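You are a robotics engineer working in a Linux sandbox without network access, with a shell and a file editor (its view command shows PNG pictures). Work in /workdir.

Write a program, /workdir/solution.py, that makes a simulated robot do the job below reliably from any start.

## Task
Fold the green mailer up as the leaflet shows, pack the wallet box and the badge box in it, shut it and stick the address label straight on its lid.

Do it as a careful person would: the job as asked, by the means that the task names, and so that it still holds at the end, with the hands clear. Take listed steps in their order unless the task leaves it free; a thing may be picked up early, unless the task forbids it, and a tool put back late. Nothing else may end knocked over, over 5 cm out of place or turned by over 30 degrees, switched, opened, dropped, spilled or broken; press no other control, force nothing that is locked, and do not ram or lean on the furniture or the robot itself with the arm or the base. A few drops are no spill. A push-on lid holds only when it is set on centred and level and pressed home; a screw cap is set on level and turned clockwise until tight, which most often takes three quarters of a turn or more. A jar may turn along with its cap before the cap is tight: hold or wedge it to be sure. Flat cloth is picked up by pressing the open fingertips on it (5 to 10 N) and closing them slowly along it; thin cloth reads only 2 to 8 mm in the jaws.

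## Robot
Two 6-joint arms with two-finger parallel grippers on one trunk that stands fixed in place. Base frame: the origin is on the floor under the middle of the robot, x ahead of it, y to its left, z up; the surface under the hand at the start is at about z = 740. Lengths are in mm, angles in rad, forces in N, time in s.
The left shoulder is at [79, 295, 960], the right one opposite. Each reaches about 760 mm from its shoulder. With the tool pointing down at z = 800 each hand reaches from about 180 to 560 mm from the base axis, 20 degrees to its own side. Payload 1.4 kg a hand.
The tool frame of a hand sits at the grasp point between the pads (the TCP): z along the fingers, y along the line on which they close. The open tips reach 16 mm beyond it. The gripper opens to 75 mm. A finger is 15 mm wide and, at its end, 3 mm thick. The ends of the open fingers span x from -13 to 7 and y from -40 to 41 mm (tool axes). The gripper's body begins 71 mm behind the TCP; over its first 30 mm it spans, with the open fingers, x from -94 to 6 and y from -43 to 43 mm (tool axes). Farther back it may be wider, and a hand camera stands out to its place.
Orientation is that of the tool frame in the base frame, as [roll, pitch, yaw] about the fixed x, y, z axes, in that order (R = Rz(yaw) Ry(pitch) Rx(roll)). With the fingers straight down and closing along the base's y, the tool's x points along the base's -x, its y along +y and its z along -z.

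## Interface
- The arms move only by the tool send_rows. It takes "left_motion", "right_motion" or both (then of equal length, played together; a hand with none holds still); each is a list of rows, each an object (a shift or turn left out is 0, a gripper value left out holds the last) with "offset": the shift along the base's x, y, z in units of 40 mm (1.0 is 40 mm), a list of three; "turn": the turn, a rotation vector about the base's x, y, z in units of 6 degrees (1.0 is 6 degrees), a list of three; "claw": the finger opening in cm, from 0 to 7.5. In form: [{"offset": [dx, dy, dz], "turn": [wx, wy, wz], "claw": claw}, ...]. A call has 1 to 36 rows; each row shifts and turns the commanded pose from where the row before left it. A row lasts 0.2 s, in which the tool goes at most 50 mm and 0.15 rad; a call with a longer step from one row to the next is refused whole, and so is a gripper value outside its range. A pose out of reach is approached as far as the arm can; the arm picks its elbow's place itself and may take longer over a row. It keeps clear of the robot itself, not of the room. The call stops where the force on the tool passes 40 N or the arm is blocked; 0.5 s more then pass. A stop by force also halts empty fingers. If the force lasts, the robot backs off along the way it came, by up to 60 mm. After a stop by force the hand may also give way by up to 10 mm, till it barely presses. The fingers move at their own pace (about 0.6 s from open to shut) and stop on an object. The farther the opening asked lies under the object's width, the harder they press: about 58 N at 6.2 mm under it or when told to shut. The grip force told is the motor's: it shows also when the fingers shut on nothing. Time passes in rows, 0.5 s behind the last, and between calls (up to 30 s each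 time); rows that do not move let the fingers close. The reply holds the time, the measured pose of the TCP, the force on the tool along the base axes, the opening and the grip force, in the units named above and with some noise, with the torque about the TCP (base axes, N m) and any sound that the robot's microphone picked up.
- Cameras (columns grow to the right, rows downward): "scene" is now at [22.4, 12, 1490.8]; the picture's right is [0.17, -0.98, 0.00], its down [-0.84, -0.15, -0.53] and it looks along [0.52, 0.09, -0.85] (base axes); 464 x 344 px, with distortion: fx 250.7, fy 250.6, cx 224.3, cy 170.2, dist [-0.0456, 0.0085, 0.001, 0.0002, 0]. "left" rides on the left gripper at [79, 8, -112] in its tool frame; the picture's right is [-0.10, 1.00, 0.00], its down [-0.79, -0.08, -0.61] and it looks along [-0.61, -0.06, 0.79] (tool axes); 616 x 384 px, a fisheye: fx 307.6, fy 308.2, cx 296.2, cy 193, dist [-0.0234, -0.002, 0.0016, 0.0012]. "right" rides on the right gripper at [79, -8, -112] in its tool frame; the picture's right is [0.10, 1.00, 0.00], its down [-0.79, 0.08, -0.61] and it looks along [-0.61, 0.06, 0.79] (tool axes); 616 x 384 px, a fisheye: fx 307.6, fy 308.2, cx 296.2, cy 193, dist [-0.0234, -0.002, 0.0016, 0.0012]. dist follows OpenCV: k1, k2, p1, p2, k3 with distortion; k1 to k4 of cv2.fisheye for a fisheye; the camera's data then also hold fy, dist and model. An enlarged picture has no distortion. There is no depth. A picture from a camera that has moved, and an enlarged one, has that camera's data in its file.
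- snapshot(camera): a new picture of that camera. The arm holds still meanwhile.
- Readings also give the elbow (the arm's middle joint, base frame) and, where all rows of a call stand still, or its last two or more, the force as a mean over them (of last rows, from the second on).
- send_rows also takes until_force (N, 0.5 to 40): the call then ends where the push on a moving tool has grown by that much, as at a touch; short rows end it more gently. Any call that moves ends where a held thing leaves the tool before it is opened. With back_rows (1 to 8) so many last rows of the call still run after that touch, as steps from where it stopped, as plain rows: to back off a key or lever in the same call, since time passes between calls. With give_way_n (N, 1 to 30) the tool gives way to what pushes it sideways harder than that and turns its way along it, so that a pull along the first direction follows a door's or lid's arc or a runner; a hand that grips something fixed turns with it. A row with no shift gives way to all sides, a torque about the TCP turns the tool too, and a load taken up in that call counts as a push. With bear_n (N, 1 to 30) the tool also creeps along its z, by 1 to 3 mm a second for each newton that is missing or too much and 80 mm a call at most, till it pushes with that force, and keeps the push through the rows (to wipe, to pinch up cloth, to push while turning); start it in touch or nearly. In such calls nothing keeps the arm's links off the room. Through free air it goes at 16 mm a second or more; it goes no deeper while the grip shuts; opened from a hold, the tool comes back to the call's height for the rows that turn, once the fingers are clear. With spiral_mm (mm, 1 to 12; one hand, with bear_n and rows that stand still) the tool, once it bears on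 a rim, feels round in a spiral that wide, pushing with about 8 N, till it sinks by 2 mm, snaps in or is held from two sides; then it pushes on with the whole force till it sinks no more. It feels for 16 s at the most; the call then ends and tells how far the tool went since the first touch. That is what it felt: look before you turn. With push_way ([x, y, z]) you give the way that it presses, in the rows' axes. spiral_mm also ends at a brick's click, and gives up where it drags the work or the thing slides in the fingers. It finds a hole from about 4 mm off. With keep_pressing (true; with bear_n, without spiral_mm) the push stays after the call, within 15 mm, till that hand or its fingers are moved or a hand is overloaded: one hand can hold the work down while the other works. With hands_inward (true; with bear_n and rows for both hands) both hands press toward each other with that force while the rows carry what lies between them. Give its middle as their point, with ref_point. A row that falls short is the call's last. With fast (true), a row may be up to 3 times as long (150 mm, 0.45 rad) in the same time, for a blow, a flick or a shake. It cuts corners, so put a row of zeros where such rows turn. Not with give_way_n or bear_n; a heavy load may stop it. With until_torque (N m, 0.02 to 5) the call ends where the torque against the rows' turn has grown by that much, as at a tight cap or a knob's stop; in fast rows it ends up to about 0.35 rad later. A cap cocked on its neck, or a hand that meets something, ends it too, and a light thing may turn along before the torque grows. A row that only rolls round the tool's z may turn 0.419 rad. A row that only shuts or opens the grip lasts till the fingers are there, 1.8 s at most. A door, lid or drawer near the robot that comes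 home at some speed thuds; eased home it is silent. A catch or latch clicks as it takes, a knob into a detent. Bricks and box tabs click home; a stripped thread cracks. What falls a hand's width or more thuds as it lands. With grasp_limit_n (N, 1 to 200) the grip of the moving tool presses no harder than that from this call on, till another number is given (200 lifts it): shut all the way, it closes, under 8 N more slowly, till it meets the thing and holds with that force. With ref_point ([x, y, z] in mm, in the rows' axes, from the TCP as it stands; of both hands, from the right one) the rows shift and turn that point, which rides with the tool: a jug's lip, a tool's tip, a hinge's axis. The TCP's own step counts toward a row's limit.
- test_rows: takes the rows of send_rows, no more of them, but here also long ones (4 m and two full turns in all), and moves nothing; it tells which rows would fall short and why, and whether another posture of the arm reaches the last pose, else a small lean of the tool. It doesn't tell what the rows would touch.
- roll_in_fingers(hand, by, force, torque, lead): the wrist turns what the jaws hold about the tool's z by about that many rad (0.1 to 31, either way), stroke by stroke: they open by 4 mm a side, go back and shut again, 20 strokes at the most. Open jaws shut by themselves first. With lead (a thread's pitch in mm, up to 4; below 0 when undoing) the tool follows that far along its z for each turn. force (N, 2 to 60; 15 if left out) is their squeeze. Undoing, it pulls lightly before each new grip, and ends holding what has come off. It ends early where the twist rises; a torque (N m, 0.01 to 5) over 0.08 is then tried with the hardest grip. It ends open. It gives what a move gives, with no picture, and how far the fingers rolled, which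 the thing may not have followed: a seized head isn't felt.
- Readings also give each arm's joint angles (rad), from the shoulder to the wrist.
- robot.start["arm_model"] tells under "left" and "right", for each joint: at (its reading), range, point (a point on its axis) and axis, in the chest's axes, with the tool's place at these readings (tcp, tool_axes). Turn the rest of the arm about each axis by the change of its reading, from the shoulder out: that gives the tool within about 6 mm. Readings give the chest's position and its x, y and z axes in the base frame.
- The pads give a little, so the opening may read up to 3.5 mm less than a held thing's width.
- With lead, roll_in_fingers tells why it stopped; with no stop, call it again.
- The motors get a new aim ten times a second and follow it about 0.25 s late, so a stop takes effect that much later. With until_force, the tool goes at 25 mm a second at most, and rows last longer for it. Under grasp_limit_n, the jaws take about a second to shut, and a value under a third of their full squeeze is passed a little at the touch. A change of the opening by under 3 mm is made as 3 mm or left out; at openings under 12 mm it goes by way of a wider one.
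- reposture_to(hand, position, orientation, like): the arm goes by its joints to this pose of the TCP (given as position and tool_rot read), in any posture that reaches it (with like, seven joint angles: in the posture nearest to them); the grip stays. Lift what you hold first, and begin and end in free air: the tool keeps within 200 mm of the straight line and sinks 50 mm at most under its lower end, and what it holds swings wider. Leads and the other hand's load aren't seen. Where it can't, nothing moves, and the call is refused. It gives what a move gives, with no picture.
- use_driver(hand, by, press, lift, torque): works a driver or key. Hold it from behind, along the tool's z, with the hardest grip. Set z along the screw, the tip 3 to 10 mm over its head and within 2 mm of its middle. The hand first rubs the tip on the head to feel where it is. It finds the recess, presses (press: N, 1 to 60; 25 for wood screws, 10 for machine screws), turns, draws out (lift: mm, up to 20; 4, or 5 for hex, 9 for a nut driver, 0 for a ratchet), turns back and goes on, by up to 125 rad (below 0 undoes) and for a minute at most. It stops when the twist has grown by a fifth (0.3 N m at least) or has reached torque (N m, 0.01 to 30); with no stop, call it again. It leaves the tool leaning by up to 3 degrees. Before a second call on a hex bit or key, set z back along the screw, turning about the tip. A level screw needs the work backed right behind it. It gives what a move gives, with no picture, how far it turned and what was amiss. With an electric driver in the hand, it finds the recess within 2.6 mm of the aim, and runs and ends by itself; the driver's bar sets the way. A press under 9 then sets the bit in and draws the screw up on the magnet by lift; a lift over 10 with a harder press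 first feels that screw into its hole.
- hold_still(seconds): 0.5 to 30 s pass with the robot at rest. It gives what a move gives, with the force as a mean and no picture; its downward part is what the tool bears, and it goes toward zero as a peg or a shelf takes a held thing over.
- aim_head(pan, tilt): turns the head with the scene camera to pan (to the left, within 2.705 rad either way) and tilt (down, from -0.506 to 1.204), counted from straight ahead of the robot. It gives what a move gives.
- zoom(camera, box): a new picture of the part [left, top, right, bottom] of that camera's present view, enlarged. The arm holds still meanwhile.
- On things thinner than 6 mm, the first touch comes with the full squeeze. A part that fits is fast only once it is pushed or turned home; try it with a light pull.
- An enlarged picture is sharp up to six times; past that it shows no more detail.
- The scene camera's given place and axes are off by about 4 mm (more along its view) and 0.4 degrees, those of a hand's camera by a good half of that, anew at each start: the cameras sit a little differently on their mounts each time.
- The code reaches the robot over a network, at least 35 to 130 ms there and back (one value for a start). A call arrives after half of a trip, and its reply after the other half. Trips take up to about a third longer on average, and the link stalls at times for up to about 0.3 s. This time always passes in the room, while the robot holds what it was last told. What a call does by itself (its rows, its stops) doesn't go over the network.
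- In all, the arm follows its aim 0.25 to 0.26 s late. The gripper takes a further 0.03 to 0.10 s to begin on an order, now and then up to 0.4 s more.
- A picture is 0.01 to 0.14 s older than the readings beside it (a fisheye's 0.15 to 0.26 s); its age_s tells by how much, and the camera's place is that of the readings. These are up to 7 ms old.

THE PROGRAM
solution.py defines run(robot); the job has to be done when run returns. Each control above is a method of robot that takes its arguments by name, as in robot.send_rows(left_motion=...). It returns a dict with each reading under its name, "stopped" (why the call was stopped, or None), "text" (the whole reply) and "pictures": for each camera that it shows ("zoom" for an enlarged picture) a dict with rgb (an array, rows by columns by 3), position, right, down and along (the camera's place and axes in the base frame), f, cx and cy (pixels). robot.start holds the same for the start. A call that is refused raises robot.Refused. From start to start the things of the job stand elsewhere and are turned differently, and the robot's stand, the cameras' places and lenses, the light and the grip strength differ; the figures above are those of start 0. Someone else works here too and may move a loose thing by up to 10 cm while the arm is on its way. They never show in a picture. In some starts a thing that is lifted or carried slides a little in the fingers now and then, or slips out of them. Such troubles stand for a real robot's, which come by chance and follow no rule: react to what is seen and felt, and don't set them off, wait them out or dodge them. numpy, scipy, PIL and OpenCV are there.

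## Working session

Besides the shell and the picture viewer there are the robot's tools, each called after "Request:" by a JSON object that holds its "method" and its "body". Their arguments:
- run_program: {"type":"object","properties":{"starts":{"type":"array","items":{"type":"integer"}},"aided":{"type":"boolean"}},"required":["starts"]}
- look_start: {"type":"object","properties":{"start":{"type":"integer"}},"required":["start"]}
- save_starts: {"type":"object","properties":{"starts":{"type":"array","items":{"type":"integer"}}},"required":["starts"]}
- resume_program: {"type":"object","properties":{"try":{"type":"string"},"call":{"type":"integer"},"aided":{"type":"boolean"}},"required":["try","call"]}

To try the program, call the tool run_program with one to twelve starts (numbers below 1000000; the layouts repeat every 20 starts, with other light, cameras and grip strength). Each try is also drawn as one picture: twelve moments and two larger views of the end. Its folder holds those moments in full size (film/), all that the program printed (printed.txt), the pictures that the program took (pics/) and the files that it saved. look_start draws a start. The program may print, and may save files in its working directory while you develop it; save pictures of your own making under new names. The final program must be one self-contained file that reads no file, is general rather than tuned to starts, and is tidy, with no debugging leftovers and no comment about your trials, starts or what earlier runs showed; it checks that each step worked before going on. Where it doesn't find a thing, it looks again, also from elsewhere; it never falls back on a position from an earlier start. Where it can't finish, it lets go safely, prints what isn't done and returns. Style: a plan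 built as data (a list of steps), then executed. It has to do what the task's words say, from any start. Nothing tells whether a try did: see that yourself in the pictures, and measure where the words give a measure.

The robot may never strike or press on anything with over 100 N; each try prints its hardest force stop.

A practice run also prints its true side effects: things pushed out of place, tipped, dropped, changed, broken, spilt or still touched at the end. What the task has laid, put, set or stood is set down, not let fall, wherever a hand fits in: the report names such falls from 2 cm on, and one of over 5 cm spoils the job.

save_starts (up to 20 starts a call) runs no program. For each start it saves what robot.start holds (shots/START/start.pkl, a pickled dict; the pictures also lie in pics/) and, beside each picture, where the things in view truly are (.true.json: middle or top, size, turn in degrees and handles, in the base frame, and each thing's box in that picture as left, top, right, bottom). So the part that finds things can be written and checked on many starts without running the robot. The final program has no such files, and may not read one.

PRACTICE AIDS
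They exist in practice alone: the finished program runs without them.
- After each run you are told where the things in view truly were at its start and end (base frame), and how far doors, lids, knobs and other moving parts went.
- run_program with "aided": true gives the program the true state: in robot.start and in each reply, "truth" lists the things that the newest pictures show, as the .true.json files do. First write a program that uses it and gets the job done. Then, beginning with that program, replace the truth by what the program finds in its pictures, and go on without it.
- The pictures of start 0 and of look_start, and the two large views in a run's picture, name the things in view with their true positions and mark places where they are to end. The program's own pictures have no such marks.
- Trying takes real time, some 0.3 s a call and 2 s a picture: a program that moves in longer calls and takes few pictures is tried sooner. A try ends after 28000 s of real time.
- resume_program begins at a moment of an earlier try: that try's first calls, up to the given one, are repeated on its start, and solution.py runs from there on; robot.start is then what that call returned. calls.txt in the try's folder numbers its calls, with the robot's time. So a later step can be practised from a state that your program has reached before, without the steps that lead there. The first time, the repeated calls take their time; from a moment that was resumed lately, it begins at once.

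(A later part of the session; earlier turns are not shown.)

```bash
cd /workdir; ls; ls dev tools; wc -l dev/[a-h]_*.py dev/dbg.py dev/x_dev.py dev/e38.py; cat tools/b.sh
```

```text
__pycache__
dev
pics
runs
shots
solution.py
start0
tools
dev:
a_core.py
a_core_v1.py
b_blank.py
c_model.py
c_sight.py
c_things.py
cal_dev.py
d_hands.py
d_look.py
dbg.py
e1.py
e10.py
e11.py
e12.py
e13.py
e14.py
e15.py
e16.py
e17.py
e18.py
e19.py
e2.py
e20.py
e21.py
e22.py
e23.py
e24.py
e25.py
e26.py
e27.py
e28.py
e29.py
e3.py
e30.py
e31.py
e32.py
e33.py
e34.py
e35.py
e36.py
e37.py
e38.py
e4.py
e5.py
e6.py
e7.py
e8.py
e9.py
e_fold.py
f_pack.py
kin0.py
lib0.py
old_bear.py
old_clamp.py
variant.txt
x_dev.py
x_help.py

tools:
b.sh
build.sh
calfit.py
calgls.py
calmodel.py
dry.py
env.py
fric.py
geom.py
l.sh
lab.py
m.sh
mont.py
rect.py
t3.py
t4.py
tint.py
   463 dev/a_core.py
   378 dev/a_core_v1.py
   155 dev/b_blank.py
   200 dev/c_model.py
   137 dev/c_sight.py
    86 dev/c_things.py
   158 dev/d_hands.py
   144 dev/d_look.py
   348 dev/e_fold.py
   181 dev/f_pack.py
    51 dev/dbg.py
    71 dev/x_dev.py
    23 dev/e38.py
  2395 total
#!/bin/bash
/workdir/tools/build.sh a_core.py b_blank.py c_model.py c_sight.py c_things.py d_hands.py d_look.py e_fold.py f_pack.py dbg.py x_dev.py "$@"
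```

```bash
cd /workdir; cat dev/a_core.py
```

```text
import re
from typing import NamedTuple

import numpy as np
import cv2
from scipy.sparse.csgraph import dijkstra
from scipy.spatial.distance import cdist
from scipy.spatial.transform import Rotation

SIDES = ("left", "right")
TABLE = 740.0
UP = np.array([0.0, 0.0, 1.0])
TIP = np.array([1.5, 0.0, 16.0])


class Trouble(Exception):
    """A step could not be done or did not work."""


# ---------------------------------------------------------------- poses

def unit(v):
    v = np.asarray(v, float)
    return v / np.linalg.norm(v, axis=-1, keepdims=True)


def spin(axis, angle):
    """Rotation matrices about a unit axis (rad)."""
    x, y, z = axis
    k, angle = np.array([[0, -z, y], [z, 0, -x], [-y, x, 0]]), np.asarray(angle)[..., None, None]
    return np.eye(3) + np.sin(angle) * k + (1 - np.cos(angle)) * (k @ k)


def turn(axis, degrees):
    return spin(unit(axis), np.radians(degrees))


def from_vector(v):
    size = np.linalg.norm(v)
    return spin(np.asarray(v) / size, size) if size > 1e-12 else np.eye(3)


def to_vector(rot):
    return cv2.Rodrigues(np.ascontiguousarray(rot))[0].ravel() if np.trace(rot) < 2.9 else \
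        np.array([rot[2, 1] - rot[1, 2], rot[0, 2] - rot[2, 0], rot[1, 0] - rot[0, 1]]) \
        * (0.5 + (3 - np.trace(rot)) / 12)


def pose(place=(0, 0, 0), rot=np.eye(3)):
    t = np.zeros(np.broadcast_shapes(np.shape(place)[:-1], np.shape(rot)[:-2]) + (4, 4))
    t[..., :3, :3], t[..., :3, 3], t[..., 3, 3] = rot, place, 1
    return t


def holding(rot, own, place):
    """The poses with these rotations that put a point of their own at a place."""
    return pose(place - (rot @ np.asarray(own, float)[..., None])[..., 0], rot)


def about(point, axis, degrees):
    """The motion that turns about a line."""
    return holding(turn(axis, degrees), point, point)


def flat(x, y, yaw, z=TABLE):
    return pose((x, y, z), turn(UP, yaw))


def yaw_of(t):
    return np.degrees(np.arctan2(t[1, 0], t[0, 0]))


def wrap(degrees, period=360.0):
    return (degrees + period / 2) % period - period / 2


def inv(t):
    return holding(np.swapaxes(t[..., :3, :3], -1, -2), t[..., :3, 3], 0)


def carry(t, points):
    points = np.asarray(points, float)
    shift = t[..., :3, 3] if points.ndim == 1 or t.ndim == 2 else t[..., None, :3, 3]
    return points @ np.swapaxes(t[..., :3, :3], -1, -2) + shift


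def gap(a, b):
    """Shift and turn that take pose a to pose b."""
    return np.r_[b[:3, 3] - a[:3, 3], to_vector(b[:3, :3] @ a[:3, :3].T)]


def nudged(t, d):
    return pose(t[:3, 3] + d[:3], from_vector(d[3:]) @ t[:3, :3])


def pointing(along=-UP, face=(-1, 0, 0)):
    """Tool rotations from the way the fingers point and the way the camera side faces."""
    z = unit(along)
    x = unit(face - (face * z).sum(-1, keepdims=True) * z)
    return np.stack(np.broadcast_arrays(x, np.cross(z, x), z), -1)


def hand(tip, along=-UP, face=(-1, 0, 0)):
    return holding(pointing(along, face), TIP, tip)


def raised(t, height):
    return pose((0, 0, height)) @ t


# ---------------------------------------------------------------- one arm

class Arm:
    """Kinematics of one arm, with what is known of its joint errors and friction."""

    JOINTS = [0, 1, 3, 4, 5, 6]
    LINKS, CRANK, WRIST = (20.0, 264.0, 252.14, 74.1), np.radians(13.77), np.array([-44.0, 0.0, -166.3])
    STIFFNESS = np.array([80, 80, 80, 10, 10, 10]) * 1000.0
    PLAY = np.radians([0.23, 0.13, 0.14, 0.15, 0.16, 0.27])
    DROOP = np.radians([0, 0, 0, 0.28, 0.12, 0.08])
    # The errors: joint offsets (6), the foot's shift and turn (6), the camera mount's (6), the amount of play.
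    USUAL = np.r_[np.zeros(18), 1.0]
    SPREAD = np.r_[np.radians([0.8, 0.8, 0.8, 2.5, 1.5, 3]), 4, 4, 2.5, np.radians([0.45, 0.45, 0.01]),
                   [1.0] * 3, np.radians([0.15] * 3), 0.35]

    def __init__(self, start, side):
        model, chest = start["arm_model"][side], np.array(start["chest position"])
        self.side = side
        self.sign = 1 if side == "left" else -1
        self.zero = np.array(model["at"])[self.JOINTS]
        self.limits = np.array(model["range"])[self.JOINTS]
        self.points = np.array(model["point"])[self.JOINTS] + chest
        self.axes = np.array([unit(a) for a in np.array(model["axis"])[self.JOINTS]])
        self.home = pose(model["tcp"] + chest, Rotation.from_matrix(np.transpose(model["tool_axes"])).as_matrix())
        joints = self.chain(np.zeros(6))[1]
        self.shoulder = np.r_[joints[0, :2], joints[1, 2]]
        self.errors = self.USUAL.copy()
        self.lag = np.radians([[0.35, 0.85, 0.75, 0.8, 0.65, 0.4]] * 2)
        self.way = np.zeros(6)
        self.command, self.adrift = None, False
        self.read(start)
        self.restart()
        self.mount = inv(self.reading) @ View(start["pictures"][side]).pose

    def read(self, reply):
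        rot = Rotation.from_euler("xyz", reply[self.side + "_tool_rot"]).as_matrix()
        self.reading = pose(reply[self.side + "_position"], rot)
        self.q = self.solve(self.reading)[0]
        self.command = self.reading if self.command is None else self.command
        self.wound = self.solve(self.command)[0] - self.q
        self.slack = np.tanh(self.wound / (0.6 * self.lag.mean(0)))
        self.width = reply[self.side + "_width"]
        self.posture = list(reply[self.side + "_joint angles"])
        self.felt = np.array(reply[self.side + "_contact_force"])

    def chain(self, q):
        """The tool's pose, and a point and the direction of each joint's axis."""
        rot, shift = np.eye(3), np.zeros(3)
        points, axes = np.empty((6, 3)), np.empty((6, 3))
        for i in range(6):
            points[i], axes[i] = rot @ self.points[i] + shift, rot @ self.axes[i]
            rot = rot @ spin(self.axes[i], q[i] - self.zero[i])
            shift = points[i] - rot @ self.points[i]
        return pose(shift, rot) @ self.home, points, axes

    def solve(self, target):
        """Joint angles for tool poses, and how far (rad) they stay from their ends."""
        x, z = target[..., :3, 0], target[..., :3, 2]
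        wrist = carry(target, self.WRIST) - self.shoulder
        heading = np.arctan2(wrist[..., 1], wrist[..., 0])
        out = np.stack([np.cos(heading), np.sin(heading), 0 * heading], -1)
        pitch = np.arctan2((z * out).sum(-1), z[..., 2]) % (2 * np.pi)
        swing = np.arccos(np.clip(self.sign * (z * np.cross(out, UP)).sum(-1), -1, 1))
        under = np.cos(pitch)[..., None] * out - np.sin(pitch)[..., None] * UP
        roll = np.arctan2(self.sign * (x * np.cross(under, z)).sum(-1), (x * under).sum(-1))
        offset, upper, fore, last = self.LINKS
        r = np.hypot(wrist[..., 0], wrist[..., 1]) - offset - last * np.sin(pitch)
        h = wrist[..., 2] - last * np.cos(pitch)
        bend = np.arccos(np.clip((r * r + h * h - upper**2 - fore**2) / (2 * upper * fore), -1, 1))
        lean = np.arctan2(r, h) - np.arctan2(fore * np.sin(bend), upper + fore * np.cos(bend))
        q = np.stack([-self.sign * heading, lean, bend + self.CRANK, pitch - lean - bend - self.CRANK, swing, roll], -1)
        return q, np.minimum(np.minimum(q - self.limits[:, 0], self.limits[:, 1] - q).min(-1), bend - 0.3)

    def forward(self, q):
        """Tool poses for joint angles, and the places of shoulder, elbow, knuckle, wrist and wrist motor."""
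        out = np.stack([np.cos(q[..., 0]), -self.sign * np.sin(q[..., 0]), 0 * q[..., 0]], -1)

        def link(pitch):
            return np.sin(pitch)[..., None] * out + np.cos(pitch)[..., None] * UP

        pitch, swing, roll = q[..., 1:4].sum(-1), q[..., 4:5], self.sign * q[..., 5:6]
        under = link(pitch + np.pi / 2)
        steps = [out, link(q[..., 1]), link(q[..., 1] + q[..., 2] - self.CRANK), link(pitch), under]
        joints = self.shoulder + np.cumsum(np.stack(steps, -2) * np.r_[self.LINKS, -55][:, None], -2)
        z = np.sin(swing) * link(pitch) + self.sign * np.cos(swing) * np.cross(out, UP)
        rot = pointing(z, np.cos(roll) * under + np.sin(roll) * np.cross(under, z))
        return holding(rot, self.WRIST, joints[..., 3, :]), joints

    def weight(self, q):
        """Rough gravity torque on each joint (N m)."""
        tool, points, axes = self.chain(q)
        masses = np.array([1.3, 1.0, 0.45, 0.4, 0.7])[:, None]
        middles = np.vstack([(points[1:4] + points[2:5]) / 2, points[5], carry(tool, (-35, 0, -95))])
        levers = [((middles[max(j - 1, 0):] - points[j]) * masses[max(j - 1, 0):]).sum(0) for j in range(6)]
        return (axes * np.cross(levers, (0, 0, -0.00981))).sum(1)

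    def true_joints(self, q, slack, errors):
        return q + errors[:6] + self.DROOP * np.tanh(self.weight(q) / 0.1) - errors[18] * self.PLAY * slack

    def foot(self, errors):
        """The motion from where the arm is said to be mounted to where it is."""
        return nudged(pose(self.points[0]), errors[6:12]) @ pose(-self.points[0])

    def true_tool(self, q, slack, errors):
        return self.foot(errors) @ self.chain(self.true_joints(q, slack, errors))[0]

    def tool(self):
        """Where the tool truly is."""
        return self.true_tool(self.q, self.slack, self.errors)

    def tip(self):
        return carry(self.tool(), TIP)

    def lens(self, errors=None):
        """The camera's pose in the tool frame."""
        return nudged(self.mount, (self.errors if errors is None else errors)[12:18])

    def miss(self):
        """From where the fingertips are to where they are wanted."""
        return carry(self.aim, TIP) - self.tip()

    def push(self):
        """The force that the fingertips exert, from how far the joints are wound up."""
        wound = self.wound - np.clip(self.wound, -self.lag[0], self.lag[1]) * 0.9
        tool, points, axes = self.chain(self.q)
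        levers = np.cross(axes, carry(tool, TIP) - points)
        return np.linalg.lstsq(levers / self.STIFFNESS[:, None], wound, rcond=None)[0]

    def row(self, target, force):
        """The row that takes the tool to a true pose, allowing for friction, play and a wanted push."""
        q, room = self.solve(inv(self.foot(self.errors)) @ target)
        if room < -0.25:
            raise Trouble(f"the {self.side} hand can't reach {np.round(target[:3, 3])}")
        self.way = np.clip(self.way + (q - self.aim_q) / np.radians(0.15), -1, 1)
        self.aim, self.aim_q, self.wanted = target, q, force
        wind = self.way * np.where(self.way > 0, self.lag[1], self.lag[0]) + self.load
        tool, points, axes = self.chain(q)
        wind += np.cross(axes, carry(tool, TIP) - points) @ force / self.STIFFNESS
        motors = 2 * q - self.true_joints(q, np.tanh(wind / (0.6 * self.lag.mean(0))), self.errors) + wind
        motors = np.clip(motors, self.limits[:, 0] + 0.02, self.limits[:, 1] - 0.02)
        step = gap(self.command, self.chain(motors)[0])
        step /= max(1, np.linalg.norm(step[:3]) / 49, np.linalg.norm(step[3:]) / 0.148)
        self.command = nudged(self.command, step)
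        return {"offset": (step[:3] / 40).tolist(), "turn": (np.degrees(step[3:]) / 6).tolist()}

    def learn_friction(self):
        """After a move through free air: note how far each joint trails."""
        trail = self.wound - self.load
        for j in np.flatnonzero(np.abs(self.way) == 1):
            k = int(self.way[j] > 0)
            self.lag[k, j] += 0.3 * (np.clip(trail[j] * self.way[j], 0, 0.03) - self.lag[k, j])

    def restart(self):
        """Plan on from where the tool is."""
        self.aim_q = self.true_joints(self.q, self.slack, self.errors)
        self.aim = self.tool()
        self.load, self.wanted, self.claw = np.zeros(6), np.zeros(3), self.width


# ---------------------------------------------------------------- pictures

class View:
    """A picture with its camera."""

    def __init__(self, picture):
        self.rgb = np.asarray(picture["rgb"])
        axes = np.column_stack([picture["right"], picture["down"], picture["along"]])
        self.pose = pose(picture["position"], Rotation.from_matrix(axes).as_matrix())
        self.focal = np.array([picture["f"], picture.get("fy", picture["f"])], float)
        self.centre = np.array([picture["cx"], picture["cy"]], float)
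        self.model, self.dist = picture.get("model"), picture.get("dist")
        self.hidden = np.zeros(self.rgb.shape[:2], np.uint8)

    def project(self, points, camera=None):
        q = carry(inv(self.pose if camera is None else camera), points)
        d = self.dist
        if self.model == "fisheye":
            r = np.hypot(q[..., 0], q[..., 1]) + 1e-9
            t = np.minimum(np.arctan2(r, q[..., 2]), 1.6)
            xy = q[..., :2] * (t * (1 + d[0] * t**2 + d[1] * t**4 + d[2] * t**6 + d[3] * t**8) / r)[..., None]
        else:
            xy = q[..., :2] / np.maximum(q[..., 2:], 1.0)
            if self.model == "radial":
                x, y = xy[..., 0], xy[..., 1]
                r2 = x * x + y * y
                k = 1 + d[0] * r2 + d[1] * r2**2 + d[4] * r2**3
                xy = np.stack([x * k + 2 * d[2] * x * y + d[3] * (r2 + 2 * x * x),
                               y * k + d[2] * (r2 + 2 * y * y) + 2 * d[3] * x * y], -1)
        return xy * self.focal + self.centre

    def colours(self, blur=0.7):
        """The picture as floats, with what the hands hide blanked out."""
        image = cv2.GaussianBlur(self.rgb.astype(np.float32), (0, 0), blur)
        image[self.hidden > 0] = np.nan
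        return image

    def from_above(self, frame, xs, ys, z=0.0):
        """The picture laid out on a plane of a frame; rows follow ys and columns xs."""
        x, y = np.meshgrid(xs, ys)
        return sample(self.colours(), self.project(carry(frame, np.stack([x, y, 0 * x + z], -1))))


def sample(image, at):
    at = np.clip(at, -9, 9999).astype(np.float32)
    return cv2.remap(image, at[..., 0], at[..., 1], cv2.INTER_LINEAR,
                     borderMode=cv2.BORDER_CONSTANT, borderValue=(np.nan,) * 4)


def greenness(image):
    return (image[..., 1] - image[..., 0]) / (image.sum(-1) + 30)


# ---------------------------------------------------------------- both arms

class Mark(NamedTuple):
    """A tool pose to go to, with the opening and the push wanted there and the least rows to take."""
    tool: np.ndarray
    claw: float = None
    force: tuple = (0, 0, 0)
    rows: int = 1
    gradual: bool = False


class Rig:
    """Moves the arms along true poses and takes pictures."""

    def __init__(self, robot):
        self.robot = robot
        self.arms = {side: Arm(robot.start, side) for side in SIDES}
        self.heard = ""
        self.head_error, self.pan = np.eye(4), None

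    def note(self, reply):
        for arm in self.arms.values():
            if arm.side + "_position" in reply:
                arm.read(reply)
        self.heard += "".join(line for line in reply["text"].lower().splitlines() if "click" in line)
        return reply

    def move(self, paths, step=30.0, slips=0, **options):
        """Take each named hand through its marks, at most step mm a row; the hands reach their marks together.

        A call ends where something slides out of the jaws; so many slips are part of the move, which then goes on."""
        paths = {side: [mark if isinstance(mark, Mark) else Mark(mark) for mark in path]
                 for side, path in paths.items()}
        rows, states, heading_for = {side: [] for side in paths}, {side: [] for side in paths}, []
        for index, marks in enumerate(zip(*paths.values())):
            legs = [(self.arms[side], mark) for side, mark in zip(paths, marks)]
            shifts = [gap(arm.aim @ pose(TIP), mark.tool @ pose(TIP)) for arm, mark in legs]
            count = max(max(np.linalg.norm(d[:3]) / step, np.linalg.norm(d[3:]) / min(0.11, step / 150), mark.rows)
                        for d, (_, mark) in zip(shifts, legs))
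            shares = np.linspace(0, 1, int(np.ceil(count)) + 1)[1:]
            heading_for += [index] * len(shares)
            for d, (arm, mark) in zip(shifts, legs):
                tip, force, claw = arm.aim @ pose(TIP), arm.wanted, arm.claw
                for share in shares:
                    row = arm.row(nudged(tip, d * share) @ pose(-TIP), force + (mark.force - force) * share)
                    if mark.claw is not None:
                        arm.claw = claw + (mark.claw - claw) * (share if mark.gradual else 1)
                        row["claw"] = arm.claw / 10
                    rows[arm.side].append(row)
                    states[arm.side].append((arm.command, arm.aim, arm.aim_q, arm.wanted))
        for first in range(0, len(heading_for), 36):
            motions = {side + "_motion": rows[side][first:first + 36] for side in rows}
            reply = self.note(self.robot.send_rows(**motions, **options))
            short = re.search(r"out of reach.*?row (\d+).*", reply["text"])
            if short and not reply["stopped"]:
                for side in paths:
                    arm = self.arms[side]
                    arm.command, arm.aim, arm.aim_q, arm.wanted = states[side][first + int(short[1]) - 1]
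                    arm.adrift = True
                    arm.read(reply)
                raise Trouble("a move went " + short[0])
            if reply["stopped"]:
                holds = {side: Mark(arm.aim, force=arm.wanted, rows=4) for side, arm in self.arms.items()}
                for arm in self.arms.values():
                    arm.command, arm.adrift = arm.reading, True
                    arm.read(reply)
                    arm.restart()
                slip = re.search(r"row (\d+).*left the tool", reply["stopped"])
                if not (slip and slips):
                    raise Trouble("a move was " + reply["stopped"])
                rest = {side: path[heading_for[first + int(slip[1]) - 1]:] for side, path in paths.items()}
                count = len(next(iter(rest.values())))
                return self.move({side: [hold] * count for side, hold in holds.items()} | rest, step, slips - 1, **options)

    def follow(self, paths, step=9.0, every_way=False, **options):
        """Push springy card through marks, harder or softer than they say as a hand trails or leads."""
        (side, marks), = paths.items()
        more = np.zeros(3)
        for mark in marks:
            way = np.asarray(mark.force) / (np.linalg.norm(mark.force) + 1e-9)
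            heeded = np.eye(3) if every_way else np.outer(way, way)
            for _ in range(4):
                self.move({side: [mark._replace(force=mark.force + heeded @ more)]}, step, **options)
                trail = heeded @ self.arms[side].miss()
                more = heeded @ more + 0.13 * trail
                more /= max(1, np.linalg.norm(more) / 4)
                if (np.linalg.norm(trail) if every_way else trail @ way) < 4:
                    break

    def anchor(self, side):
        """In free air: a stop leaves the commanded pose unknown, so name one."""
        arm = self.arms[side]
        try:
            reply = self.robot.reposture_to(
                hand=side, position=arm.reading[:3, 3].tolist(), like=arm.posture,
                orientation=Rotation.from_matrix(arm.reading[:3, :3]).as_euler("xyz").tolist())
        except self.robot.Refused:
            return
        arm.command, arm.adrift = arm.reading, False
        self.note(reply)
        arm.restart()

    def wait(self, seconds):
        self.note(self.robot.hold_still(seconds=seconds))

    def settle(self, side, within=1.2, tries=3):
        """In free air: bring the fingertips closer to their aim."""
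        arm = self.arms[side]
        for _ in range(tries):
            if np.linalg.norm(arm.miss()) < within:
                break
            short = arm.aim_q - arm.true_joints(arm.q, arm.slack, arm.errors)
            turn_back = (np.abs(short) > np.radians(0.12)) & (short * arm.way <= 0)
            arm.way[turn_back] = np.sign(short[turn_back]) * 0.8
            arm.load = np.where(turn_back, 0, arm.load + short * (short * arm.way > 0))
            self.move({side: [arm.aim]})

    def aim_head(self, pan):
        if pan != self.pan:
            self.note(self.robot.aim_head(pan=pan, tilt=1.05))
            self.pan = pan

    def look(self, camera):
        view = View(self.note(self.robot.snapshot(camera=camera))["pictures"][camera])
        view.camera, view.told = camera, view.pose
        if camera == "scene":
            view.pose, self.scene = view.pose @ self.head_error, view
        else:
            view.pose = self.arms[camera].tool() @ self.arms[camera].lens()
        return view

    def zoom(self, view, points, margin=6):
        """An enlarged picture of the part of a view that holds the points."""
        at, size = view.project(points), np.array(view.rgb.shape[1::-1], float)
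        low, high = at.min(0) - margin, at.max(0) + margin
        half = size * np.clip(((high - low) / size).max(), 1 / 6, 1) / 2
        middle = np.clip((low + high) / 2, half, size - half)
        reply = self.robot.zoom(camera=view.camera, box=np.r_[middle - half, middle + half].tolist())
        close = View(reply["pictures"]["zoom"])
        close.pose = view.pose @ inv(view.told) @ close.pose
        return close
```

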